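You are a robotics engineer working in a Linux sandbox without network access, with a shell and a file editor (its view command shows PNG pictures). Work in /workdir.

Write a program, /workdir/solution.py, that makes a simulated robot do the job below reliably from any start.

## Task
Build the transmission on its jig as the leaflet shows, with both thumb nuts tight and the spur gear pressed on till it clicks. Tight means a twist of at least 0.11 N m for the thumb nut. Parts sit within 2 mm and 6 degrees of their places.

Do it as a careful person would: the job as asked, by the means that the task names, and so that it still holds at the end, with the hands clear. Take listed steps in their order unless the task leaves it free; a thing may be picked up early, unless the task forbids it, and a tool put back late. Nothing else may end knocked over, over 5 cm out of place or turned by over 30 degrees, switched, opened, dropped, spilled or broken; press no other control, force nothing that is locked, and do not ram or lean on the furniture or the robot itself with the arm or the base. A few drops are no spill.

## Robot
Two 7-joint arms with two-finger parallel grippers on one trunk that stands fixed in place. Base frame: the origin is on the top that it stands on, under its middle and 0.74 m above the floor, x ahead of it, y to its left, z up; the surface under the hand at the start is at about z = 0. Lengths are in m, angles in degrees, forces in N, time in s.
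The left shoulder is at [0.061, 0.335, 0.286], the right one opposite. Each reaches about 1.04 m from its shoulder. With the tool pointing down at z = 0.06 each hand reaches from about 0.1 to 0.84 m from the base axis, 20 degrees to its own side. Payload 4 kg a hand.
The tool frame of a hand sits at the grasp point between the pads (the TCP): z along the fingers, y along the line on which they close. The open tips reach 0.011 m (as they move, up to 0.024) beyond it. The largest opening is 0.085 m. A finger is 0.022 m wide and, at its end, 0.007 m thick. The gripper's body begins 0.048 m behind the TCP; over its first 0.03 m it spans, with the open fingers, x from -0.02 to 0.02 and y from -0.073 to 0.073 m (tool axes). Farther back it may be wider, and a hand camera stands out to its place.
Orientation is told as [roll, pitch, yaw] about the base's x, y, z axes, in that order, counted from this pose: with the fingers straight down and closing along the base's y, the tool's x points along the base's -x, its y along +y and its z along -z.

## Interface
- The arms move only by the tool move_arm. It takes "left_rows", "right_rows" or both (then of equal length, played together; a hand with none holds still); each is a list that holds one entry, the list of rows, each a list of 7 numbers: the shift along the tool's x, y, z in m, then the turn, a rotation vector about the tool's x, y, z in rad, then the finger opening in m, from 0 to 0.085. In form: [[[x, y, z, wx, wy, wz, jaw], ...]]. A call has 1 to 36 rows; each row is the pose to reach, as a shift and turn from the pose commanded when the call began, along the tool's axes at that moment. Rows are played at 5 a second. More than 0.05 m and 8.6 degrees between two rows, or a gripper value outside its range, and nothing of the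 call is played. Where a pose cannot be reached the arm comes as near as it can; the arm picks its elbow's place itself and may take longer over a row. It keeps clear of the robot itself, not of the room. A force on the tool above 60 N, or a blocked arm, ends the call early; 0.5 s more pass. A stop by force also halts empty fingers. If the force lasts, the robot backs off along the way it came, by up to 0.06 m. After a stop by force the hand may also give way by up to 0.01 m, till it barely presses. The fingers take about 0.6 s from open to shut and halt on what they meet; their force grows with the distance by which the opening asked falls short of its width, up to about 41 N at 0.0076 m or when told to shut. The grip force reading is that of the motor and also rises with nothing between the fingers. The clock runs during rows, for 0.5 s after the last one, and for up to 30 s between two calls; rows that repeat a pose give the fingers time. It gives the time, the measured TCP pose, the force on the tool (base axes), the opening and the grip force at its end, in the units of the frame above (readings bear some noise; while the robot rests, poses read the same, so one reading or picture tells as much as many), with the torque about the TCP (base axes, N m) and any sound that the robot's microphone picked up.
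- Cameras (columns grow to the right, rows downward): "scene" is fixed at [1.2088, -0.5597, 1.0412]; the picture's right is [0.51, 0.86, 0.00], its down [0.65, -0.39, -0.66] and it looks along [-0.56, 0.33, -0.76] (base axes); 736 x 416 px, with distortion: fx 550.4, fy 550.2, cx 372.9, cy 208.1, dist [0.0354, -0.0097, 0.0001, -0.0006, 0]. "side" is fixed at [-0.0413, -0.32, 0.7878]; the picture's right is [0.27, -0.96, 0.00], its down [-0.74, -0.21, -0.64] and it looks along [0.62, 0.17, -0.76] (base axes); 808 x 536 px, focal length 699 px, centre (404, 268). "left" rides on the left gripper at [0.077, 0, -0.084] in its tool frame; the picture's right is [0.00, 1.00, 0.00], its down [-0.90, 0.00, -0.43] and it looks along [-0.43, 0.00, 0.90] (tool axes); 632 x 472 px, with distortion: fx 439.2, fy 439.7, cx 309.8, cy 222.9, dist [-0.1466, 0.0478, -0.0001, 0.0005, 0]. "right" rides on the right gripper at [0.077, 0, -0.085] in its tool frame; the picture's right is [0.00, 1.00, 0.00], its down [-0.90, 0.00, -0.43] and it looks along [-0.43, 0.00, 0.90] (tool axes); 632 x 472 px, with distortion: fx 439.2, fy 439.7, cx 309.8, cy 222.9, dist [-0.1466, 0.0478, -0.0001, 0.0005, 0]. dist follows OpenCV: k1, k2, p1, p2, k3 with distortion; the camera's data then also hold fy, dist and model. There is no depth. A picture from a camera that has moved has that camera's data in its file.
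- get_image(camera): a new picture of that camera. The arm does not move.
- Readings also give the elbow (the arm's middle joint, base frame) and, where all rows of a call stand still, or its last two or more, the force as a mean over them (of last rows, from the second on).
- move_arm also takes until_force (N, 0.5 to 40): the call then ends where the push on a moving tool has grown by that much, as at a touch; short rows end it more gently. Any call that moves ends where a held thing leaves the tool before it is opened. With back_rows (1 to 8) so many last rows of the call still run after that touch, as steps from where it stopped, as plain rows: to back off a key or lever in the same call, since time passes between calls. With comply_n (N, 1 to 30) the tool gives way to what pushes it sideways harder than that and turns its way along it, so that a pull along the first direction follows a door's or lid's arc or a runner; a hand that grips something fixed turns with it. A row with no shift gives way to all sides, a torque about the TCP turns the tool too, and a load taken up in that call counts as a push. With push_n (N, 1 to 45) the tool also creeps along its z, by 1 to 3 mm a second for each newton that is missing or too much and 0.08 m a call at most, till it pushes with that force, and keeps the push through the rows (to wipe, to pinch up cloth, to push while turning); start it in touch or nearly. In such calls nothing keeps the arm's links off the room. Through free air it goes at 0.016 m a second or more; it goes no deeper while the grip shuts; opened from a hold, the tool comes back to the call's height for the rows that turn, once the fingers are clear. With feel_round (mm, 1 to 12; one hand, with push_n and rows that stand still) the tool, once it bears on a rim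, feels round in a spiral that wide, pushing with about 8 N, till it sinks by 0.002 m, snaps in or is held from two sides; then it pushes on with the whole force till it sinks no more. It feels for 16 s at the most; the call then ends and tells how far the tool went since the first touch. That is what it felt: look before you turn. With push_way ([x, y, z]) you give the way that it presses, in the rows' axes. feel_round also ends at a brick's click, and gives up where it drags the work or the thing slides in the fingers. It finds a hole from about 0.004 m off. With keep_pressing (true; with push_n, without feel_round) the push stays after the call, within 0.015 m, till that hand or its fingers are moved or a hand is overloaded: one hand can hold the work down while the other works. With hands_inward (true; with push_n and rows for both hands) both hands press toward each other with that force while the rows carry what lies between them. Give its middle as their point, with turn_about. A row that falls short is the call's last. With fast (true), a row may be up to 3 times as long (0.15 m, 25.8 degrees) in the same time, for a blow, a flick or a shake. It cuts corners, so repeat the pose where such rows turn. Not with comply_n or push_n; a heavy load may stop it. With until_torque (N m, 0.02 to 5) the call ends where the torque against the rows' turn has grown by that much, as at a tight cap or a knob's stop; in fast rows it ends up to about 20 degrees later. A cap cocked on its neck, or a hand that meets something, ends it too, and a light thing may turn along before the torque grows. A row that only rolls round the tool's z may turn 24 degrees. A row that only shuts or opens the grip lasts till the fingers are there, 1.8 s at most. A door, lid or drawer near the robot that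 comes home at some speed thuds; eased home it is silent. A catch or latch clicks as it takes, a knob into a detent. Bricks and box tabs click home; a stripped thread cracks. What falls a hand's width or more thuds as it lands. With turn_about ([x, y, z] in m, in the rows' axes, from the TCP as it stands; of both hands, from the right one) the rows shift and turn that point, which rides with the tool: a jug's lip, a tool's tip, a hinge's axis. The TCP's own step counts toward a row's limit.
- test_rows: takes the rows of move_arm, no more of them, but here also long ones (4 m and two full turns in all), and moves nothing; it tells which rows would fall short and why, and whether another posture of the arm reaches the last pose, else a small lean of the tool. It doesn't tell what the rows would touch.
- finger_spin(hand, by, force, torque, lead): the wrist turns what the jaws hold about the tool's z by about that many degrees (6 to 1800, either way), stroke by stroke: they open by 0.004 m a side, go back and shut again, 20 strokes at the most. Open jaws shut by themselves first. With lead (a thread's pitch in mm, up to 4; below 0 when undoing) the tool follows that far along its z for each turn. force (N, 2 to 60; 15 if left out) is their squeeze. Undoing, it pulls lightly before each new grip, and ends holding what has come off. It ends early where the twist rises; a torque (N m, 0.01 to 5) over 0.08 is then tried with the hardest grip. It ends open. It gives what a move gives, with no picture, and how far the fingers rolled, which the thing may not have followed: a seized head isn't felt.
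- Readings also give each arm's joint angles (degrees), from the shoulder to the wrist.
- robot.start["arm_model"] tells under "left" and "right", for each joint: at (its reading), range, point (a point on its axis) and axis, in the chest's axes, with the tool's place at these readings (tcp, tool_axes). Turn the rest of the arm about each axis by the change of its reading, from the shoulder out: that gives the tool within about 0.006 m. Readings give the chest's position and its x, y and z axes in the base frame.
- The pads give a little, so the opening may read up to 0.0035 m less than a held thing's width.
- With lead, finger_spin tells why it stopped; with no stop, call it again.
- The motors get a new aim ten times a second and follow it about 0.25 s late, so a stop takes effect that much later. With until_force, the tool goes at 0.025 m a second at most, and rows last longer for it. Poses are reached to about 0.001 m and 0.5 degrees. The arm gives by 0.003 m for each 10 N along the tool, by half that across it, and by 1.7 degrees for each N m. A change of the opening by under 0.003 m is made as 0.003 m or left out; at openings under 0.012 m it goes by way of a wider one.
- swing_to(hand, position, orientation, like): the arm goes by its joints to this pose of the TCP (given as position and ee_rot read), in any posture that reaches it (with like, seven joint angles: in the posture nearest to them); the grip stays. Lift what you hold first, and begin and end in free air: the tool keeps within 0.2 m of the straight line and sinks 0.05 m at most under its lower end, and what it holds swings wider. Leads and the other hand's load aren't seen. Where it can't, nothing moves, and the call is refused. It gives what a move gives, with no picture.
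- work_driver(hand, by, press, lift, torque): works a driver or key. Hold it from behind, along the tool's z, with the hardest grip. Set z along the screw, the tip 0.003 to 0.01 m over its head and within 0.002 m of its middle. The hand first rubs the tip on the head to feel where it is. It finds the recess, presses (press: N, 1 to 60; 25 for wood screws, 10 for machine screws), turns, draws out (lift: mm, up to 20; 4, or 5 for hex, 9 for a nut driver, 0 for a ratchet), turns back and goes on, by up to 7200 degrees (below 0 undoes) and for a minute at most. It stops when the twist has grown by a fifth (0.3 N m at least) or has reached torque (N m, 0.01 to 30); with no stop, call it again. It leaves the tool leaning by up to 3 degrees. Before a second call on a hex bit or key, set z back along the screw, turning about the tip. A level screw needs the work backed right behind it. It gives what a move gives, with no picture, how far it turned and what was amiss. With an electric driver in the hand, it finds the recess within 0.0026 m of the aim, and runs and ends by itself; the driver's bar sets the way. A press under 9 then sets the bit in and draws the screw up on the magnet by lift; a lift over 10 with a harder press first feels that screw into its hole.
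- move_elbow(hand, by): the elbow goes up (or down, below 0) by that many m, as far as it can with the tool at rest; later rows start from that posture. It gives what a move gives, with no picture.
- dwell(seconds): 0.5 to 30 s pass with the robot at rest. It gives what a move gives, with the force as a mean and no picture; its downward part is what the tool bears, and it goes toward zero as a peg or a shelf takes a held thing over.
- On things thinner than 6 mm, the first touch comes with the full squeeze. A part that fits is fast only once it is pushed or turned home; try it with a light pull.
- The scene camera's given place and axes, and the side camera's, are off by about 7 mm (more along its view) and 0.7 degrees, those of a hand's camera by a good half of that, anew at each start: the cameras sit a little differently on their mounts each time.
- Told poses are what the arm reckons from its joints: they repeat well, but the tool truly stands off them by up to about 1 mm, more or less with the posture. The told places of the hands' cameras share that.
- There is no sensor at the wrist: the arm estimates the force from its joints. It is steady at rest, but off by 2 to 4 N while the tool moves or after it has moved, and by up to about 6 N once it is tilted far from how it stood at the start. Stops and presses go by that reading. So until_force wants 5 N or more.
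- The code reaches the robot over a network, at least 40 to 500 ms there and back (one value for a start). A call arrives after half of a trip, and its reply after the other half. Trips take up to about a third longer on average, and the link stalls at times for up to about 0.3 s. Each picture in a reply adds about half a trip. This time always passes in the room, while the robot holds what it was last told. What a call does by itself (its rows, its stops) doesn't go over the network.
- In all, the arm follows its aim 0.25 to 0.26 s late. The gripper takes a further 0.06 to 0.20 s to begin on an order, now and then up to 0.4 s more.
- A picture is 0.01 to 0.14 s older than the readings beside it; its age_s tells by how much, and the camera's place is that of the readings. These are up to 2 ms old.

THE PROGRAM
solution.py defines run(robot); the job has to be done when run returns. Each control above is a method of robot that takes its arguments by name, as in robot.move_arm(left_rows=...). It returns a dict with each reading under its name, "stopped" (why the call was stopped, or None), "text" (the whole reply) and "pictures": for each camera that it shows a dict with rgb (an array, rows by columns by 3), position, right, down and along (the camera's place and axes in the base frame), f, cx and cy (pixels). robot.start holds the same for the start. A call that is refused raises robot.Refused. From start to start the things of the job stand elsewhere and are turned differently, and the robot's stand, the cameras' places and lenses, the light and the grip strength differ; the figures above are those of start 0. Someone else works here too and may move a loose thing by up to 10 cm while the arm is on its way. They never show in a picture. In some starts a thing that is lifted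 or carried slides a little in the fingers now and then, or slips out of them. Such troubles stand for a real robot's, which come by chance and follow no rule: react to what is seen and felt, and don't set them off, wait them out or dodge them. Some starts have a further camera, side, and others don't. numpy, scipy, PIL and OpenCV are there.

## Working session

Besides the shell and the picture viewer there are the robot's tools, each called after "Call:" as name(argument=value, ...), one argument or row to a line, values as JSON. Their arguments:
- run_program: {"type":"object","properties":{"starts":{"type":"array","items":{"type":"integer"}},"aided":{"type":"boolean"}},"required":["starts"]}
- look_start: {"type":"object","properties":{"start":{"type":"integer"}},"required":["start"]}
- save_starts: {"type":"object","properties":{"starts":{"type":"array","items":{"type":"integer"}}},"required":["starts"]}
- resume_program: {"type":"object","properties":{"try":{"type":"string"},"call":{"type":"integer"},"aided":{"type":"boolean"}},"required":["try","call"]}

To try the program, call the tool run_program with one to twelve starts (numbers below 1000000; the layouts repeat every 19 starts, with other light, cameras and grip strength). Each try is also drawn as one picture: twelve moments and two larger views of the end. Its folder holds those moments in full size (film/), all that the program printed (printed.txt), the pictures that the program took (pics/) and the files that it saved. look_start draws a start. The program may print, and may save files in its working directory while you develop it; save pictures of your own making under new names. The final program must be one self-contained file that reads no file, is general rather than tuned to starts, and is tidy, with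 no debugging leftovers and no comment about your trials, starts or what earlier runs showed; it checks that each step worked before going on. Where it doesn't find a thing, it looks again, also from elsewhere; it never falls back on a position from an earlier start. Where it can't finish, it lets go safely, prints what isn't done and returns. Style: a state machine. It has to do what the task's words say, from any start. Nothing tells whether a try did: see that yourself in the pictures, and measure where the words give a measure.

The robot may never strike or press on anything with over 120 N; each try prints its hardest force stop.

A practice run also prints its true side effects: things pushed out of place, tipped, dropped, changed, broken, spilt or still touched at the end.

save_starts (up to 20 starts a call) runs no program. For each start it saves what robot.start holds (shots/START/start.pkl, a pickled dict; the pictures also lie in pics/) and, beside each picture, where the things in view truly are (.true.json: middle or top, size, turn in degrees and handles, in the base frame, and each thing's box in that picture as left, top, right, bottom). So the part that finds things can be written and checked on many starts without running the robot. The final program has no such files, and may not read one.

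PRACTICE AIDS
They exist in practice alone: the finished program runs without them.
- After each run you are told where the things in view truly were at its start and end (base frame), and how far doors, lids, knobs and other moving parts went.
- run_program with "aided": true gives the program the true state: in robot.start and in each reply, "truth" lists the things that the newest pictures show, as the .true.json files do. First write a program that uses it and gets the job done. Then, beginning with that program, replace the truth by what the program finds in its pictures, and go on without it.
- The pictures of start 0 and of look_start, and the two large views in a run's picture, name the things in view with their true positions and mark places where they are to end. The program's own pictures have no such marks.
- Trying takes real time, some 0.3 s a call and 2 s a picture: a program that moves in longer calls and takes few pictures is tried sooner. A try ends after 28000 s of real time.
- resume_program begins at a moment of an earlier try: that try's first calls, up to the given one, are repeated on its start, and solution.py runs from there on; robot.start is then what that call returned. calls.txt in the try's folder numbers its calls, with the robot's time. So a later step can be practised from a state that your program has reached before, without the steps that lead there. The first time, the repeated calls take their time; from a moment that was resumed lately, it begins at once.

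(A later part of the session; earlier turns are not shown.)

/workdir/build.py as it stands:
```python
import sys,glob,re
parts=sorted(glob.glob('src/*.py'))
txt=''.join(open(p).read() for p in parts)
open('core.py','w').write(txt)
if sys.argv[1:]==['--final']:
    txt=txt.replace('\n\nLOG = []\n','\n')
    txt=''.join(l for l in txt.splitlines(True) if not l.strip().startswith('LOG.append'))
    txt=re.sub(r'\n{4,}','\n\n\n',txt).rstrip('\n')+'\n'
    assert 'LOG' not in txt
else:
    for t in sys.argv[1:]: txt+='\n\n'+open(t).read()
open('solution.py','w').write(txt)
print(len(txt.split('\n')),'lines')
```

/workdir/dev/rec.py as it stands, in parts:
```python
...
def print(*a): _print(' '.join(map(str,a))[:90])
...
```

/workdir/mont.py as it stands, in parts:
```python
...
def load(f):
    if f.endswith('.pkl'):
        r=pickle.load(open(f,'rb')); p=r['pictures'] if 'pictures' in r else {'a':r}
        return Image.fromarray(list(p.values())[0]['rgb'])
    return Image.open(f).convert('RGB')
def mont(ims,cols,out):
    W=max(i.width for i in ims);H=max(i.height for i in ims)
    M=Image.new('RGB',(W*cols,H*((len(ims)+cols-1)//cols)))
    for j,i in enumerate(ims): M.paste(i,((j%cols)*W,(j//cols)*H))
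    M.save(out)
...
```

```bash
cd /workdir; python3 build.py --final; awk 'length>120{print FILENAME": "FNR": "length}' solution.py; python3 -m pyflakes solution.py 2>&1 | head; sed -n 1,480p solution.py
```

```text
1812 lines
python3.13: No module named pyflakes
"""Builds the transmission on its jig with the right arm and its hand camera.

Lengths are in mm, angles in degrees; poses are 4 x 4 matrices in the base frame.
"""
from dataclasses import dataclass
from functools import lru_cache
from itertools import islice, product

import cv2
import numpy as np
from scipy.ndimage import gaussian_filter1d, maximum_filter, minimum_filter
from scipy.optimize import least_squares
from scipy.spatial.transform import Rotation

# ---------------------------------------------------------------- geometry

UP = np.array([0.0, 0.0, 1.0])
FINGERS_DOWN = np.diag([-1.0, 1.0, -1.0])


def unit(v):
    return v / np.maximum(np.linalg.norm(v, axis=-1, keepdims=True), 1e-9)


def turn(vector):
    return Rotation.from_rotvec(vector, degrees=True).as_matrix()


def frame(position=(0, 0, 0), axes=np.eye(3)):
    position = np.asarray(position, float)
    pose = np.zeros(np.broadcast_shapes(position.shape[:-1], axes.shape[:-2]) + (4, 4))
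    pose[..., :3, :3], pose[..., :3, 3], pose[..., 3, 3] = axes, position, 1
    return pose


def flat(x=0, y=0, z=0, yaw=0):
    return frame((x, y, z), turn(UP * yaw))


def inverse(pose):
    return np.linalg.inv(pose)


def carry(pose, points):
    """The points (n x 3) of a frame, or of a stack of frames, in its parent frame."""
    return points @ np.swapaxes(pose[..., :3, :3], -1, -2) + pose[..., None, :3, 3]


def halfway(a, b):
    rotation = Rotation.from_matrix(np.array([a[:3, :3], b[:3, :3]])).mean()
    return frame((a[:3, 3] + b[:3, 3]) / 2, rotation.as_matrix())


def angle_between(a, b):
    return np.degrees(np.arccos(np.clip(np.sum(unit(a) * unit(b), -1), -1, 1)))


def swing(a, b):
    """The shortest rotation vector that takes direction a to direction b."""
    return unit(np.cross(a, b)) * angle_between(a, b)


def heading(v):
    return np.degrees(np.arctan2(v[..., 1], v[..., 0]))


def wrap(angle):
    return (angle + 180) % 360 - 180


def tool_pose(stance):
    """A stance is x, y, z, the lean about x and y, and the yaw of the tool."""
    stance = np.asarray(stance, float)
    lean = turn(stance[..., 3:6] * [1, 1, 0])
    return frame(stance[..., :3], lean @ turn(stance[..., 5:6] * UP) @ FINGERS_DOWN)


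def stance_of(pose):
    lean = swing(-UP, pose[:3, 2])
    yaw = heading((turn(-lean) @ pose[:3, :3] @ FINGERS_DOWN)[:, 0])
    return np.r_[pose[:3, 3], lean[:2], yaw]


# ---------------------------------------------------------------- the arm

SHOULDER = np.array([60.0, -335.0, 286.0])
UPPER_ARM, FOREARM, HAND = 421.0, 314.0, 310.0
HOME = np.array([420.0, -200.0, 280.0, 0.0, 0.0, 0.0])
HOME_JOINTS = [-10, 25, -30, 90, 15, 75, 140]
OPEN = 85.0


class Trouble(Exception):
    """A step did not go as planned."""


def overhang(gap):
    """How far the finger tips reach beyond the TCP at this opening."""
    return np.sqrt(56.0 ** 2 - (gap / 2 - 6.3) ** 2) - 31.7


def posture(poses):
    """Stretch, forearm twist, wrist bend and wrist roll at tool poses, with the elbow up."""
    x, y, z, tcp = (poses[..., :3, k] for k in range(4))
    span = tcp - HAND * z - SHOULDER
    stretch = np.linalg.norm(span, axis=-1, keepdims=True)
    out = span / stretch
    along = (UPPER_ARM ** 2 - FOREARM ** 2 + stretch ** 2) / (2 * stretch)
    rise = np.sqrt(np.maximum(UPPER_ARM ** 2 - along ** 2, 0))
    forearm = unit(span - along * out - rise * unit(UP - out * out[..., 2:]))
    twist = angle_between(np.cross(UP, out), np.cross(forearm, z))
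    roll = wrap(np.degrees(np.arctan2(np.sum(forearm * y, -1), np.sum(forearm * x, -1))) - 10)
    return stretch[..., 0], twist, angle_between(forearm, z), roll


def in_reach(poses, spare=0.0):
    """Whether the arm reaches these poses; spare (0 to 1) keeps it off its limits."""
    stretch, twist, bend, roll = posture(poses)
    return ((stretch > 265 + 20 * spare) & (stretch < 722 - 10 * spare) & (twist < 140 - 20 * spare)
            & (bend > 8 + 7 * spare) & (bend < 114 - 6 * spare) & (np.abs(roll) < 172 - 22 * spare))


def between(stances, step=40.0, lean=7.5):
    """Stances along straight legs through the given ones, close enough to be rows."""
    path = []
    for a, b in zip(stances[:-1], stances[1:]):
        d = b - a
        count = max(np.linalg.norm(d[:3]) / step, np.linalg.norm(d[3:]) / lean)
        path += list(np.linspace(a, b, int(np.ceil(count - 1e-6)) + 1)[1:])
    return np.array(path or stances[-1:])


class Arm:
    """One arm, commanded in the base frame.

    aim is the pose from which rows count. It is drawn toward the readings after each move,
    so that the next one makes up for the error of the last.
    """

    def __init__(self, robot, side):
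        self.robot, self.side = robot, side
        self.reply = robot.start
        self.aim = self.pose
        self.jaw = min(self.gap, OPEN)
        self.heard = ""

    def reading(self, name):
        return np.array(self.reply[f"{self.side}_{name}"], float)

    @property
    def pose(self):
        axes = Rotation.from_euler("xyz", self.reading("ee_rot"), degrees=True).as_matrix()
        return frame(self.reading("position") * 1000, axes @ FINGERS_DOWN)

    @property
    def gap(self):
        return float(self.reading("finger_gap")) * 1000

    @property
    def force(self):
        return self.reading("ft_force")

    @property
    def roll(self):
        return self.reading("joint angles")[6]

    @property
    def why(self):
        return (self.reply["stopped"] or "out of reach").split(";")[0]

    def note(self, reply):
        self.reply = reply
        self.heard += reply.get("heard", "")

    def rows(self, poses, jaw):
        steps = inverse(self.aim) @ poses
        turns = Rotation.from_matrix(steps[:, :3, :3]).as_rotvec()
        for k in range(1, len(turns)):
            if np.linalg.norm(turns[k] - turns[k - 1]) > np.pi:
                turns[k] -= 2 * np.pi * unit(turns[k])
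        return np.c_[steps[:, :3, 3] / 1000, turns, np.full(len(poses), jaw / 1000)].tolist()

    def can_play(self, poses, then=()):
        """Whether the robot finds the poses, and then some more, in reach."""
        poses = np.array([*poses[np.linspace(0, len(poses) - 1, min(len(poses), 30)).astype(int)], *then])
        return "fall short" not in self.robot.test_rows(**{f"{self.side}_rows": [self.rows(poses, self.jaw)]})["text"]

    def play(self, poses, jaw=None, **options):
        """Moves through the poses; tells whether the last one was reached."""
        self.jaw = self.jaw if jaw is None else float(np.clip(jaw, 0, OPEN))
        for first in range(0, len(poses), 20):
            leg, start = poses[first:first + 20], self.aim
            rows = {f"{self.side}_rows": [self.rows(leg, self.jaw)]}
            self.note(self.robot.move_arm(**rows, **options))
            if self.reply["stopped"] or "out of reach" in self.reply["text"]:
                self.aim = self.pose
                if "on the row's line" in self.reply["text"]:
                    way = unit(leg[-1][:3, 3] - start[:3, 3])
                    gone = way @ (self.pose[:3, 3] - start[:3, 3])
                    self.aim = frame(start[:3, 3] + gone * way, start[:3, :3])
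                return False
            self.aim = halfway(leg[-1], self.pose)
        return True

    def move(self, goal, jaw=None, step=40.0, **options):
        """Moves straight to a pose, turning the short way."""
        start, end = stance_of(self.aim), stance_of(goal)
        end[5] = start[5] + wrap(end[5] - start[5])
        return self.play(tool_pose(between([start, end], step)), jaw, **options)

    def shift(self, by, **options):
        return self.move(frame(by) @ self.aim, **options)

    def bear_down(self, target, limit, step=2.5):
        """Steps down over a target position till the push passes the limit, and keeps that push straight.

        After each step it yields how far the tool is above the target and how far it sank.
        """
        idle, push, off = self.force, np.zeros(3), self.pose[:3, 3] - target
        while push[2] < limit and off[2] > -3:
            aside = np.clip(0.015 * np.clip(push[2], 0, 10) * push - 0.7 * off, -1.5, 1.5)
            goal, before = frame([*aside[:2], -step]) @ self.aim, off[2]
            if not self.play(np.array([goal, goal])):
                return
            self.aim, push, off = goal, self.force - idle, self.pose[:3, 3] - target
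            yield off[2], before - off[2]

    def relax(self):
        """Takes the push off."""
        self.move(frame(self.pose[:3, 3], self.aim[:3, :3]), step=8)

    def set_jaw(self, jaw):
        self.play(self.aim[None], jaw)

    def call(self, control, **arguments):
        self.note(getattr(self.robot, control)(hand=self.side, **arguments))
        self.aim = self.pose

    def rest(self):
        self.note(self.robot.dwell(seconds=0.5))


# ---------------------------------------------------------------- shapes


@dataclass
class Solid:
    """An upright prism: a disc, drawn out by length along x and by width to either side.

    edges names those that show in pictures: t the top rim, b the bottom rim, u the bottom rim
    from underneath only, s the sides.
    """
    r: float
    z0: float
    z1: float
    edges: str = ""
    paint: str = ""
    x: float = 0.0
    y: float = 0.0
    length: float = 0.0
    width: float = 0.0
    taper: float = 0.0
    hole: bool = False
    inset: float = 0.25

    def distance(self, p):
        along, across = p[..., 0] - self.x, np.maximum(np.abs(p[..., 1] - self.y) - self.width, 0)
        slope = self.taper / self.length if self.taper else 0.0
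        s = np.clip(along - across * slope / np.sqrt(1 - slope ** 2), 0, self.length)
        side = np.hypot(along - s, across) - self.r + s * slope
        end = np.maximum(self.z0 - p[..., 2], p[..., 2] - self.z1) - 0.5 * self.hole
        return np.where((side > 0) & (end > 0), np.hypot(side, end), np.maximum(side, end))

    def rim(self, z, inset=0.0, spacing=2.0):
        """Points and tangents round the outline at height z."""
        angle = np.radians(np.arange(0.5, 361))
        out = np.c_[np.cos(angle), np.sin(angle)]
        far = self.length * out[:, :1] > self.taper
        outline = (out * (self.r - self.taper * far - inset) + [self.x, self.y]
                   + np.c_[far * self.length, np.sign(out[:, 1]) * self.width])
        run = np.r_[0, np.cumsum(np.linalg.norm(np.diff(outline, axis=0), axis=1))]
        at = np.linspace(0, run[-1], max(14, int(run[-1] / spacing)), endpoint=False)
        here, ahead = (np.c_[np.interp(s, run, outline[:, 0]), np.interp(s, run, outline[:, 1]), 0 * s + z]
                       for s in (at, at + 0.05))
        return here, unit(ahead - here)


class Shape:
    """A rigid thing as a list of solids and holes, with its edges and painted spots."""

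    def __init__(self, name, solids, spacing=2.0):
        self.name, self.solids = name, solids
        rims, spots = [], []
        for s in solids:
            for letter, z, up in (("t", s.z1, 1), ("b", s.z0, -1)):
                if letter in s.edges:
                    points, tangents = s.rim(z, spacing=spacing)
                    beside = points + np.cross(tangents, UP) - up * UP
                    keep = s.hole | (self.distance(beside) > 0) | (s.z1 - s.z0 < 1)
                    rims.append((points[keep], tangents[keep]))
            if s.paint:
                for z, inset in ((s.z0, s.inset), (s.z1, s.inset), ((s.z0 + s.z1) / 2, 0)):
                    points = s.rim(z, inset * s.r, 3 * spacing)[0]
                    spots += [(p, s.paint) for p in points[np.abs(self.distance(points)) < 0.3]]
        if rims:
            self.points, self.tangents = map(np.concatenate, zip(*rims))
            self.spots, self.paints = map(np.array, zip(*spots))
        self.bodies = [np.concatenate([s.rim(z, spacing=5.0)[0] for z in (s.z0, s.z1)]) for s in solids if not s.hole]
        self.hull = np.concatenate(self.bodies)
        self.centre = (self.hull.min(0) + self.hull.max(0)) / 2
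        self.radius = np.linalg.norm(self.hull - self.centre, axis=1).max()

    def distance(self, p):
        d = np.full(p.shape[:-1], np.inf)
        for s in self.solids:
            d = np.maximum(d, -s.distance(p)) if s.hole else np.minimum(d, s.distance(p))
        return d

    def edges(self, eye):
        """The rims, and the sides of the round solids as they show from the eye."""
        points, tangents = [self.points], [self.tangents]
        for s in self.solids:
            if "u" in s.edges and eye[2] < s.z0:
                rim, along = s.rim(s.z0)
                points.append(rim)
                tangents.append(along)
            if "s" in s.edges:
                toward = eye - [s.x, s.y, eye[2]]
                half = np.degrees(np.arccos(min(1, s.r / max(np.linalg.norm(toward), 1e-6))))
                heights = np.arange(s.z0 + 1.5, s.z1 - 1, 1.5)[:, None]
                steep = np.linalg.norm(toward) < 0.2 * abs(eye[2] - s.z1)
                for side in () if steep else (-half, half):
                    points.append([s.x, s.y, 0] + s.r * turn(UP * side) @ unit(toward) + heights * UP)
                    tangents.append(np.ones_like(heights) * UP)
        return np.concatenate(points), np.concatenate(tangents)

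    def hides(self, points, eye):
        """Which of the points this shape hides from the eye; both in its own frame."""
        rays = unit(eye - points)
        nearest = np.sum((self.centre - points) * rays, -1)
        passing = np.linalg.norm(points + nearest[:, None] * rays - self.centre, axis=1) < self.radius
        steps = np.maximum(nearest[passing, None] - self.radius, 1) + np.arange(0, 2 * self.radius, 2.5)
        hidden = np.zeros(len(points), bool)
        trail = points[passing, None] + steps[..., None] * rays[passing, None]
        hidden[passing] = (self.distance(trail) < -0.2).any(axis=1)
        return hidden


IDLER_X, TOP_X, STUD_X, STUD_Y = 40.8, 65.6, 30.0, 38.0
CASE = dict(length=TOP_X, taper=14.4)

JIG = Shape("jig", [
    Solid(5, 0, 8, "t", x=-38, length=134, width=49),
    *[Solid(3.9, 8, 8.4, "t", x=x, y=y) for x in (-34, 91.8) for y in (-45, 45)],
    Solid(32.2, 14, 44, "t", "black", inset=0.05, **CASE),
    Solid(8.5, 34, 44, x=STUD_X, width=STUD_Y),
    *[Solid(5, 8, 34, x=STUD_X, y=y) for y in (-STUD_Y, STUD_Y)],
    *[Solid(2.5, 44, 69, "s", x=STUD_X, y=y) for y in (-STUD_Y, STUD_Y)],
    Solid(28.9, 34, 44, hole=True, **CASE),
    Solid(14.6, 29, 34, "t", hole=True),
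    Solid(8.1, 14, 29, "t", hole=True),
    *[Solid(4.3, 26, 34, "t", x=x, hole=True) for x in (IDLER_X, TOP_X)],
], spacing=3.0)
BLOCK = Shape("gear block", [Solid(2, 0, 22, "t", "wood", x=-83, length=166, width=30, inset=3)], spacing=5.0)
LEAFLET = Shape("leaflet", [Solid(5, -120, 3, x=-210, length=420, y=150, width=150)])

BEARING = Shape("bearing", [
    Solid(13.9, 0, 8, "tb"),
    Solid(11.7, 7.9, 8, "t", "navy", inset=0.15),
    Solid(8.2, 7.9, 8, "t"),
    Solid(6, 0, 8, "t", hole=True),
], spacing=1.5)
DIFFERENTIAL = Shape("differential gear", [
    Solid(25.8, 17.2, 29.5, "tb", "cream"),
    Solid(16.3, 29.5, 31.3, "", "cream"),
    Solid(7.8, 15.5, 17.2, "b"),
    Solid(5.6, 1.5, 15.5, "s"),
    Solid(5.6, 31.3, 56.5, "s", "black"),
    Solid(4.2, 0, 58, "tb"),
])
IDLER = Shape("idler gear", [
    Solid(14.5, 13, 24.8, "tb", "brass"),
    Solid(6.7, 8, 13, "bs"),
    Solid(6.7, 24.8, 27, "t"),
    Solid(3.9, 1.2, 8, "s"),
    Solid(3.9, 27, 38.8, "s"),
    Solid(2.6, 0, 40, "tb"),
], spacing=1.5)
TOP_SHAFT = Shape("top shaft", [
    Solid(10.5, 13, 25.4, "tbs", "steel"),
    Solid(6.7, 8, 13, "bs"),
    Solid(3.9, 1.2, 8, "s"),
    Solid(5, 25.4, 46.5, "ts"),
    Solid(3.25, 46.5, 57.8, "s"),
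    Solid(2.3, 0, 59, "tb"),
], spacing=1.5)
COVER = Shape("cover", [
    Solid(32.2, 0, 14, "tb", "red", **CASE),
    Solid(8.5, 0, 14, "", "red", x=STUD_X, width=STUD_Y),
    Solid(17.5, 14, 18.6, "t"),
    Solid(14.2, 14, 18.6, "t", hole=True),
    Solid(28.9, 0, 10, "b", hole=True, **CASE),
    Solid(7.05, 10, 14, "tb", hole=True),
    Solid(4.57, 10, 14, "tb", x=IDLER_X, hole=True),
    Solid(5.63, 10, 14, "tb", x=TOP_X, hole=True),
    *[Solid(3.05, 0, 14, "tb", x=STUD_X, y=y, hole=True) for y in (-STUD_Y, STUD_Y)],
])
NUT = Shape("thumb nut", [
    Solid(9.2, 3, 13, "tbs", "blue"),
    Solid(5.8, 0, 3, "b"),
    Solid(2.9, 0, 13, "tb", hole=True),
], spacing=1.5)
SPUR = Shape("spur gear", [
    Solid(26.7, 0, 5, "tu", "white", inset=0.15),
    Solid(9, 5, 15, "t", "white"),
    Solid(3.5, 0, 15, "tu", hole=True),
])


def box_points(x, y, z, spacing):
    """Points on the faces of a box given by three ranges; the first eight are its corners."""
    corners = np.stack(np.meshgrid(x, y, z), -1).reshape(-1, 3)
    ticks = [np.linspace(*r, int(np.ceil(abs(r[1] - r[0]) / spacing)) + 1) for r in (x, y, z)]
    grid = np.stack(np.meshgrid(*ticks), -1).reshape(-1, 3)
    return np.r_[corners, grid[np.isin(grid, corners).any(1) & ~np.isin(grid, corners).all(1)]]


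def finger_boxes(gap):
    """The pads and links of both fingers, in the tool frame."""
    tip, inner = overhang(gap), gap / 2
    pieces = [((-11, 11), (inner, inner + 7.5), (tip - 38, tip), 4),
              ((-13, 13), (inner + 7, inner + 15), (tip - 42, tip - 15), 7),
              ((-19, 19), (inner * 0.6, inner + 31), (-78, tip - 42), 13)]
    return [box_points(x, side * np.array(y), z, spacing) for x, y, z, spacing in pieces for side in (-1, 1)]


@lru_cache(64)
def hand_points(gap):
    body = box_points((-38, 38), (-48, 48), (-150, -70), 20)
    camera = box_points((40, 105), (-28, 28), (-125, -72), 14)
    wrist = box_points((-45, 45), (-45, 45), (-340, -150), 32)
    return np.concatenate(finger_boxes(gap) + [body, camera, wrist])


@lru_cache(64)
def hand_sketch(gap):
    """Some of the hand's points, for a quick test."""
    points = hand_points(gap)
    return points[np.unique(np.linspace(0, len(points) - 1, 240).astype(int))]


@dataclass(eq=False)
class Thing:
    """A shape at a pose."""
    shape: Shape
    pose: np.ndarray

    @property
    def centre(self):
        return carry(self.pose, self.shape.centre[None])[0]

    @property
    def tilt(self):
        return angle_between(self.pose[:3, 2], UP)

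    @property
    def hull(self):
        return carry(self.pose, self.shape.hull)

    @property
    def bodies(self):
        return [carry(self.pose, body) for body in self.shape.bodies]

    def moved(self, by):
        return Thing(self.shape, frame(by) @ self.pose)

    def distance(self, points):
        return self.shape.distance(carry(inverse(self.pose), points))

    def hides(self, points, eye):
```

Call:
run_program(
  starts=[130,131,132,133,134,135],
)

```text
start 130: the program ran to its end; ended at 982 s after 514 calls; force stops 0; side effects: none; picture: runs/044_start130/film.png
truly, at the start (base frame, m): differential gear middle [0.409, -0.2, 0.029], turned 177.0 degrees; idler gear middle [0.281, -0.089, 0.02], turned 154.0 degrees; top shaft middle [0.545, -0.186, 0.03], turned 126.0 degrees; large ball bearing middle [0.508, 0.047, 0.004], turned 44.0 degrees; large ball bearing middle [0.412, -0.099, 0.004], turned -154.0 degrees; gear cover middle [0.719, -0.094, 0.01], turned -15.0 degrees; thumb nut middle [0.433, 0.052, 0.007], turned 2.0 degrees; thumb nut middle [0.56, 0.049, 0.007], turned -20.0 degrees; spur gear middle [0.906, -0.03, 0.008], turned -155.0 degrees; leaflet middle [0.565, 0.203, 0.133], turned 4.0 degrees; gear block middle [0.35, -0.025, 0.011], turned 0.0 degrees
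truly, at the end (base frame, m): differential gear middle [0.514, -0.07, 0.05], turned 177.0 degrees; idler gear middle [0.555, -0.07, 0.046], turned 154.0 degrees; top shaft middle [0.58, -0.07, 0.056], turned 126.0 degrees; large ball bearing middle [0.514, -0.07, 0.033], turned 44.0 degrees; large ball bearing middle [0.515, -0.07, 0.062], turned -146.0 degrees; gear cover middle [0.54, -0.07, 0.054], turned 0.0 degrees; thumb nut middle [0.544, -0.032, 0.065], turned -21.0 degrees; thumb nut middle [0.544, -0.108, 0.065], turned -55.0 degrees; spur gear middle [0.58, -0.07, 0.08], turned -155.0 degrees; leaflet middle [0.565, 0.203, 0.133], turned 4.0 degrees; gear block middle [0.35, -0.025, 0.011], turned 0.0 degrees
lower bearing: not in the fingers, which read 0.0 mm
The transmission is built.

start 131: the program ran to its end; ended at 1345 s after 602 calls; force stops 1, the hardest at 60 N; side effects: none; picture: runs/044_start131/film.png
truly, at the start (base frame, m): differential gear middle [0.213, 0.018, 0.029], turned -25.0 degrees; idler gear middle [0.519, -0.15, 0.015], turned 163.0 degrees; top shaft middle [0.432, -0.167, 0.03], turned 153.0 degrees; large ball bearing middle [0.408, -0.107, 0.004], turned -42.0 degrees; large ball bearing middle [0.402, -0.216, 0.004], turned -101.0 degrees; gear cover middle [0.75, -0.096, 0.01], turned -130.0 degrees; thumb nut middle [0.523, -0.181, 0.007], turned -2.0 degrees; thumb nut middle [0.758, 0.046, 0.007], turned -70.0 degrees; spur gear middle [0.664, 0.061, 0.008], turned -22.0 degrees; leaflet middle [0.463, 0.227, 0.133], turned -4.0 degrees; gear block middle [0.35, -0.025, 0.011], turned 0.0 degrees
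truly, at the end (base frame, m): differential gear middle [0.514, -0.07, 0.05], turned -93.0 degrees; idler gear middle [0.555, -0.07, 0.046], turned -118.0 degrees; top shaft middle [0.58, -0.07, 0.056], turned 153.0 degrees; large ball bearing middle [0.514, -0.07, 0.033], turned 153.0 degrees; large ball bearing middle [0.514, -0.07, 0.062], turned -101.0 degrees; gear cover middle [0.539, -0.07, 0.054], turned 0.0 degrees; thumb nut middle [0.544, -0.032, 0.065], turned -24.0 degrees; thumb nut middle [0.544, -0.108, 0.065], turned -106.0 degrees; spur gear middle [0.58, -0.07, 0.08], turned -22.0 degrees; gear block middle [0.35, -0.025, 0.011], turned 0.0 degrees; leaflet middle [0.463, 0.227, 0.133], turned -4.0 degrees
differential gear: not in the fingers, which read 0.0 mm
The transmission is built.

start 132: the program ran to its end; ended at 1115 s after 534 calls; force stops 0; side effects: none; picture: runs/044_start132/film.png
truly, at the start (base frame, m): differential gear middle [0.396, -0.2, 0.029], turned -115.0 degrees; idler gear middle [0.509, 0.019, 0.02], turned 3.0 degrees; top shaft middle [0.574, 0.033, 0.03], turned -30.0 degrees; large ball bearing middle [0.223, 0.024, 0.004], turned -62.0 degrees; large ball bearing middle [0.324, -0.123, 0.004], turned -132.0 degrees; gear cover middle [0.713, -0.037, 0.01], turned 14.0 degrees; thumb nut middle [0.883, -0.056, 0.007], turned 111.0 degrees; thumb nut middle [0.609, -0.261, 0.007], turned 81.0 degrees; spur gear middle [0.754, -0.174, 0.008], turned 154.0 degrees; leaflet middle [0.57, 0.202, 0.133], turned -12.0 degrees; gear block middle [0.35, -0.025, 0.011], turned 0.0 degrees
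truly, at the end (base frame, m): differential gear middle [0.514, -0.07, 0.05], turned -115.0 degrees; idler gear middle [0.555, -0.07, 0.046], turned 3.0 degrees; top shaft middle [0.58, -0.07, 0.056], turned -33.0 degrees; large ball bearing middle [0.514, -0.069, 0.062], turned -62.0 degrees; large ball bearing middle [0.514, -0.07, 0.033], turned -43.0 degrees; gear cover middle [0.54, -0.069, 0.054], turned 0.0 degrees; thumb nut middle [0.544, -0.108, 0.065], turned 76.0 degrees; thumb nut middle [0.544, -0.032, 0.065], turned 45.0 degrees; spur gear middle [0.58, -0.069, 0.08], turned 154.0 degrees; leaflet middle [0.57, 0.202, 0.133], turned -12.0 degrees; gear block middle [0.35, -0.025, 0.011], turned 0.0 degrees
cover: the part is not where it was
The transmission is built.

start 133: the program ran to its end; ended at 872 s after 491 calls; force stops 0; side effects: none; picture: runs/044_start133/film.png
truly, at the start (base frame, m): differential gear middle [0.257, -0.115, 0.025], turned 147.0 degrees; idler gear middle [0.556, -0.009, 0.02], turned 81.0 degrees; top shaft middle [0.456, -0.184, 0.03], turned 122.0 degrees; large ball bearing middle [0.394, -0.229, 0.004], turned -127.0 degrees; large ball bearing middle [0.502, 0.031, 0.004], turned -173.0 degrees; gear cover middle [0.683, -0.243, 0.01], turned -118.0 degrees; thumb nut middle [0.536, -0.234, 0.007], turned -145.0 degrees; thumb nut middle [0.569, 0.051, 0.007], turned -69.0 degrees; spur gear middle [0.755, -0.041, 0.008], turned -138.0 degrees; gear block middle [0.341, -0.025, 0.011], turned 25.0 degrees; leaflet middle [0.561, 0.236, 0.133], turned -6.0 degrees
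truly, at the end (base frame, m): differential gear middle [0.514, -0.07, 0.05], turned 98.0 degrees; idler gear middle [0.555, -0.07, 0.046], turned 22.0 degrees; top shaft middle [0.58, -0.07, 0.056], turned 123.0 degrees; large ball bearing middle [0.514, -0.07, 0.033], turned -171.0 degrees; large ball bearing middle [0.514, -0.07, 0.062], turned -173.0 degrees; gear cover middle [0.54, -0.07, 0.054], turned 0.0 degrees; thumb nut middle [0.544, -0.108, 0.065], turned -178.0 degrees; thumb nut middle [0.544, -0.032, 0.065], turned -106.0 degrees; spur gear middle [0.58, -0.07, 0.08], turned -137.0 degrees; gear block middle [0.341, -0.025, 0.011], turned 25.0 degrees; leaflet middle [0.561, 0.236, 0.133], turned -6.0 degrees
The transmission is built.

start 134: the program ran to its end; ended at 1262 s after 715 calls; force stops 1, the hardest at 60 N; side effects: none; picture: runs/044_start134/film.png
truly, at the start (base frame, m): differential gear middle [0.437, -0.116, 0.029], turned -24.0 degrees; idler gear middle [0.369, -0.206, 0.02], turned -132.0 degrees; top shaft middle [0.447, 0.038, 0.03], turned -103.0 degrees; large ball bearing middle [0.732, -0.114, 0.004], turned -68.0 degrees; large ball bearing middle [0.393, 0.065, 0.004], turned 151.0 degrees; gear cover middle [0.527, -0.237, 0.01], turned -29.0 degrees; thumb nut middle [0.615, 0.025, 0.007], turned -145.0 degrees; thumb nut middle [0.514, 0.03, 0.007], turned 144.0 degrees; spur gear middle [0.821, -0.161, 0.008], turned -8.0 degrees; leaflet middle [0.451, 0.217, 0.133], turned 5.0 degrees; gear block middle [0.35, -0.025, 0.011], turned 0.0 degrees
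truly, at the end (base frame, m): differential gear middle [0.514, -0.07, 0.05], turned -23.0 degrees; idler gear middle [0.555, -0.07, 0.046], turned -132.0 degrees; top shaft middle [0.58, -0.07, 0.056], turned -103.0 degrees; large ball bearing middle [0.514, -0.07, 0.062], turned -19.0 degrees; large ball bearing middle [0.514, -0.07, 0.033], turned -134.0 degrees; gear cover middle [0.539, -0.07, 0.054], turned 0.0 degrees; thumb nut middle [0.544, -0.032, 0.065], turned -166.0 degrees; thumb nut middle [0.544, -0.108, 0.065], turned 108.0 degrees; spur gear middle [0.58, -0.07, 0.08], turned -9.0 degrees; gear block middle [0.35, -0.025, 0.011], turned 0.0 degrees; leaflet middle [0.451, 0.217, 0.133], turned 5.0 degrees
upper bearing: not in the fingers, which read 0.0 mm
upper bearing: not in the fingers, which read 0.0 mm
upper bearing: not in the fingers, which read 0.0 mm
upper bearing: not in the fingers, which read 0.0 mm
The transmission is built.

start 135: the program ran to its end; ended at 935 s after 476 calls; force stops 0; side effects: none; picture: runs/044_start135/film.png
truly, at the start (base frame, m): differential gear middle [0.337, -0.13, 0.029], turned 31.0 degrees; idler gear middle [0.438, -0.184, 0.02], turned -161.0 degrees; top shaft middle [0.242, -0.079, 0.03], turned -154.0 degrees; large ball bearing middle [0.501, 0.038, 0.004], turned 102.0 degrees; large ball bearing middle [0.554, 0.083, 0.004], turned -79.0 degrees; gear cover middle [0.772, -0.148, 0.01], turned -41.0 degrees; thumb nut middle [0.582, -0.197, 0.007], turned 18.0 degrees; thumb nut middle [0.651, -0.057, 0.007], turned 130.0 degrees; spur gear middle [0.856, 0.092, 0.008], turned -45.0 degrees; leaflet middle [0.573, 0.232, 0.133], turned -1.0 degrees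; gear block middle [0.35, -0.025, 0.011], turned 0.0 degrees
truly, at the end (base frame, m): differential gear middle [0.514, -0.07, 0.05], turned 31.0 degrees; idler gear middle [0.555, -0.07, 0.046], turned -162.0 degrees; top shaft middle [0.58, -0.07, 0.056], turned -148.0 degrees; large ball bearing middle [0.514, -0.07, 0.062], turned 102.0 degrees; large ball bearing middle [0.515, -0.07, 0.033], turned -95.0 degrees; gear cover middle [0.539, -0.07, 0.054], turned 0.0 degrees; thumb nut middle [0.544, -0.032, 0.065], turned -4.0 degrees; thumb nut middle [0.544, -0.108, 0.065], turned 97.0 degrees; spur gear middle [0.58, -0.07, 0.08], turned -61.0 degrees; gear block middle [0.35, -0.025, 0.011], turned 0.0 degrees; leaflet middle [0.573, 0.232, 0.133], turned -1.0 degrees
The transmission is built.
```

View /workdir/runs/044_start134/film.png

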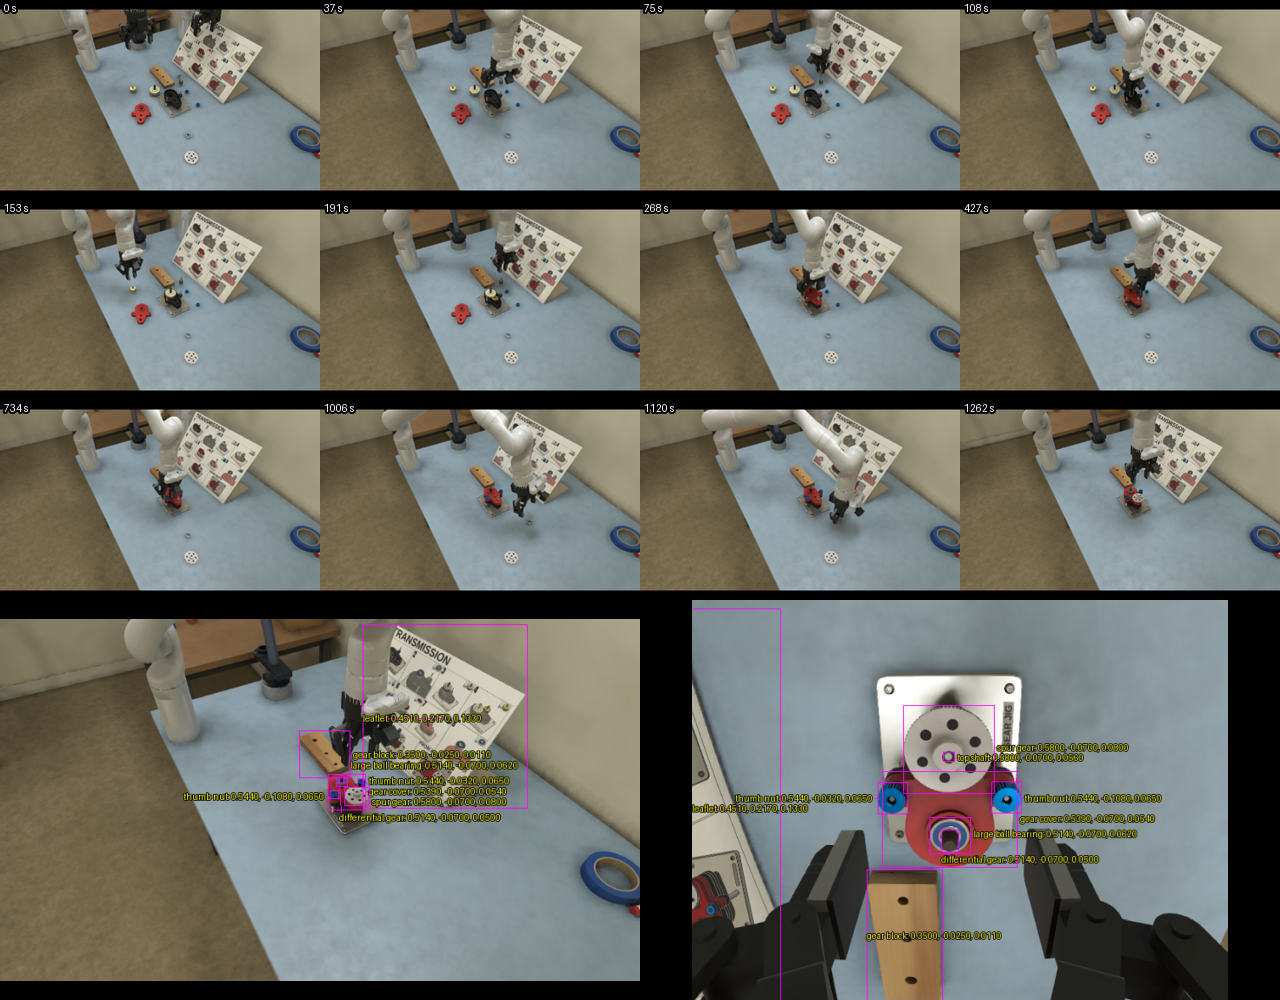

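```bash
cd /workdir; ls runs/044_start134 | head; ls runs/044_start134/pics | wc -l; wc -l runs/044_start134/calls.txt; sed -n 395,420p runs/044_start134/calls.txt | cut -c1-200
```

```text
calls.txt
film
film.png
pics
printed.txt
solution.py
218
715 runs/044_start134/calls.txt
395 855.4 s get_image
396 856.6 s move_arm
397 859.0 s move_arm
398 860.0 s move_elbow
399 860.3 s test_rows
400 865.4 s move_arm
401 866.3 s move_arm
402 867.6 s dwell
403 867.9 s get_image
404 868.2 s test_rows
405 869.6 s move_arm
406 870.9 s dwell
407 871.1 s get_image
408 871.5 s test_rows
409 873.2 s move_arm
410 874.5 s dwell
411 874.8 s get_image
412 875.2 s test_rows
413 876.8 s move_arm
414 878.0 s dwell
415 878.3 s get_image
416 878.7 s test_rows
417 880.2 s move_arm
418 881.5 s dwell
419 881.8 s get_image
420 882.2 s test_rows
```

```bash
cd /workdir; ls runs/044_start134/pics | grep png | tr '\n' ' ' | cut -c1-2000; echo; grep -n 'move_elbow' runs/044_start134/calls.txt | tr '\n' ';'; sed -n 383,398p runs/044_start134/calls.txt | tr '\n' ';'; cat mont.py
```

```text
000_left.png 000_right.png 000_scene.png 000_side.png 006_right.png 010_right.png 015_right.png 019_right.png 024_right.png 029_right.png 034_right.png 039_right.png 044_right.png 049_right.png 055_right.png 063_right.png 095_right.png 100_right.png 106_right.png 113_right.png 133_right.png 138_right.png 144_right.png 151_right.png 167_right.png 172_right.png 177_right.png 184_right.png 200_right.png 205_right.png 210_right.png 217_right.png 244_right.png 248_right.png 254_right.png 260_right.png 306_right.png 310_right.png 315_right.png 321_right.png 366_right.png 370_right.png 376_right.png 384_right.png 388_right.png 392_right.png 396_right.png 400_right.png 404_right.png 408_right.png 413_right.png 417_right.png 421_right.png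 426_right.png 430_right.png 434_right.png 439_right.png 448_right.png 452_right.png 456_right.png 460_right.png 464_right.png 468_right.png 472_right.png 476_right.png 480_right.png 485_right.png 490_right.png 494_right.png 498_right.png 503_right.png 511_right.png 515_right.png 520_right.png 524_right.png 528_right.png 532_right.png 536_right.png 540_right.png 544_right.png 548_right.png 553_right.png 557_right.png 562_right.png 567_right.png 575_right.png 579_right.png 583_right.png 587_right.png 591_right.png 595_right.png 599_right.png 603_right.png 608_right.png 612_right.png 617_right.png 621_right.png 625_right.png 630_right.png 646_right.png 652_right.png 658_right.png 697_right.png 702_right.png 707_right.png 723_right.png 728_right.png 734_right.png 765_right.png 

248:248 492.0 s move_elbow;304:304 736.2 s move_elbow;336:336 779.6 s move_elbow;398:398 860.0 s move_elbow;460:460 940.7 s move_elbow;522:522 1020.7 s move_elbow;383 838.2 s test_rows;384 841.2 s move_arm;385 842.4 s dwell;386 842.7 s get_image;387 845.5 s test_rows;388 846.7 s move_arm;389 847.9 s dwell;390 848.2 s get_image;391 849.5 s move_arm;392 852.1 s move_arm;393 853.8 s move_arm;394 855.1 s dwell;395 855.4 s get_image;396 856.6 s move_arm;397 859.0 s move_arm;398 860.0 s move_elbow;import sys,pickle,numpy as np
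from PIL import Image
def load(f):
    if f.endswith('.pkl'):
        r=pickle.load(open(f,'rb')); p=r['pictures'] if 'pictures' in r else {'a':r}
        return Image.fromarray(list(p.values())[0]['rgb'])
    return Image.open(f).convert('RGB')
def mont(ims,cols,out):
    W=max(i.width for i in ims);H=max(i.height for i in ims)
    M=Image.new('RGB',(W*cols,H*((len(ims)+cols-1)//cols)))
    for j,i in enumerate(ims): M.paste(i,((j%cols)*W,(j//cols)*H))
    M.save(out)
if __name__=='__main__':
    mont([load(f) for f in sys.argv[3:]],int(sys.argv[2]),sys.argv[1])
```

```bash
cd /workdir; cat > pk.py <<'E'
import sys,glob
from mont import *
run=sys.argv[1];calls=[int(l.split()[0]) for l in open(f'runs/{run}/calls.txt') if 'get_image' in l]
fs=sorted(glob.glob(f'runs/{run}/pics/*_right.png'),key=lambda f:int(f.split('/')[-1].split('_')[0]))[1:]
m=dict(zip(calls,fs));want=[int(a) for a in sys.argv[3:]]
print(len(calls),len(fs),[m[w] for w in want])
ims=[load(m[w]) for w in want]
mont(ims,int(sys.argv[2]),'v/pk.png')
E
awk '$1>=440 && $1<=462' runs/044_start134/calls.txt | tr '\n' ';'; echo; awk '$1>=508 && $1<=524' runs/044_start134/calls.txt | tr '\n' ';';echo; awk '$1>=565 && $1<=650' runs/044_start134/calls.txt | awk '{print $1,$4}' | tr '\n' ';'
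```

```text
440 908.7 s test_rows;441 913.5 s move_arm;442 915.6 s move_arm;443 916.9 s dwell;444 917.2 s get_image;445 917.6 s test_rows;446 920.7 s move_arm;447 922.0 s dwell;448 922.3 s get_image;449 925.5 s test_rows;450 927.2 s move_arm;451 928.4 s dwell;452 928.7 s get_image;453 930.1 s move_arm;454 932.6 s move_arm;455 934.5 s move_arm;456 935.7 s dwell;457 936.0 s get_image;458 937.3 s move_arm;459 939.6 s move_arm;460 940.7 s move_elbow;461 941.0 s test_rows;462 945.7 s move_arm;
508 1001.6 s move_arm;509 1002.8 s dwell;510 1003.1 s get_image;511 1006.2 s test_rows;512 1007.7 s move_arm;513 1008.9 s dwell;514 1009.2 s get_image;515 1010.5 s move_arm;516 1013.0 s move_arm;517 1014.2 s move_arm;518 1015.5 s dwell;519 1015.8 s get_image;520 1017.3 s move_arm;521 1019.7 s move_arm;522 1020.7 s move_elbow;523 1021.0 s test_rows;524 1025.8 s move_arm;
565 move_arm;566 move_arm;567 dwell;568 get_image;569 test_rows;570 move_arm;571 dwell;572 get_image;573 test_rows;574 move_arm;575 dwell;576 get_image;577 move_arm;578 move_arm;579 move_arm;580 dwell;581 get_image;582 move_arm;583 test_rows;584 move_arm;585 move_arm;586 move_arm;587 move_arm;588 move_arm;589 move_arm;590 move_arm;591 move_arm;592 move_arm;593 move_arm;594 test_rows;595 move_arm;596 dwell;597 get_image;598 move_arm;599 move_arm;600 move_arm;601 dwell;602 get_image;603 move_arm;604 test_rows;605 move_arm;606 move_arm;607 dwell;608 get_image;609 move_arm;610 move_arm;611 move_arm;612 move_arm;613 move_arm;614 move_arm;615 move_arm;616 move_arm;617 move_arm;618 move_arm;619 move_arm;620 move_arm;621 move_arm;622 move_arm;623 move_arm;624 move_arm;625 move_arm;626 move_arm;627 move_arm;628 move_arm;629 move_arm;630 move_arm;631 move_arm;632 move_arm;633 move_arm;634 move_arm;635 move_arm;636 move_arm;637 move_arm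;638 move_arm;639 move_arm;640 move_arm;641 move_arm;642 move_arm;643 move_arm;644 test_rows;645 move_arm;646 dwell;647 get_image;648 test_rows;649 move_arm;650 dwell;
```

```bash
cd /workdir; python3 pk.py 044_start134 3 390 395 452 457 514 519; python3 - <<'E'
import json,glob
for n in (370,376,384,434,439,498,503):
    d=json.load(open(f'/workdir/runs/044_start134/pics/{n}_right.json'));print(n,{k:d[k] for k in d if k in('position','along','right')})
E
```

```text
105 105 ['runs/044_start134/pics/434_right.png', 'runs/044_start134/pics/439_right.png', 'runs/044_start134/pics/498_right.png', 'runs/044_start134/pics/503_right.png', 'runs/044_start134/pics/562_right.png', 'runs/044_start134/pics/567_right.png']
370 {'position': [0.8007, -0.1125, 0.1708], 'right': [0.0038, -1.0, 0.0039], 'along': [-0.4311, -0.0052, -0.9023]}
376 {'position': [0.8015, -0.1138, 0.1112], 'right': [-0.0019, -1.0, -0.0001], 'along': [-0.4308, 0.0009, -0.9024]}
384 {'position': [0.2174, -0.2093, 0.3753], 'right': [0.0034, 1.0, 0.0013], 'along': [0.0925, 0.001, -0.9957]}
434 {'position': [0.767, -0.0051, 0.1836], 'right': [0.4531, -0.8914, 0.0003], 'along': [-0.2393, -0.1218, -0.9633]}
439 {'position': [0.777, -0.0005, 0.1289], 'right': [0.4533, -0.8914, -0.0009], 'along': [-0.2315, -0.1167, -0.9658]}
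498 {'position': [0.7667, 0.0102, 0.1832], 'right': [0.4257, -0.9048, 0.0038], 'along': [-0.2396, -0.1167, -0.9638]}
503 {'position': [0.7768, 0.0142, 0.1278], 'right': [0.4252, -0.9051, -0.0031], 'along': [-0.2396, -0.1093, -0.9647]}
```

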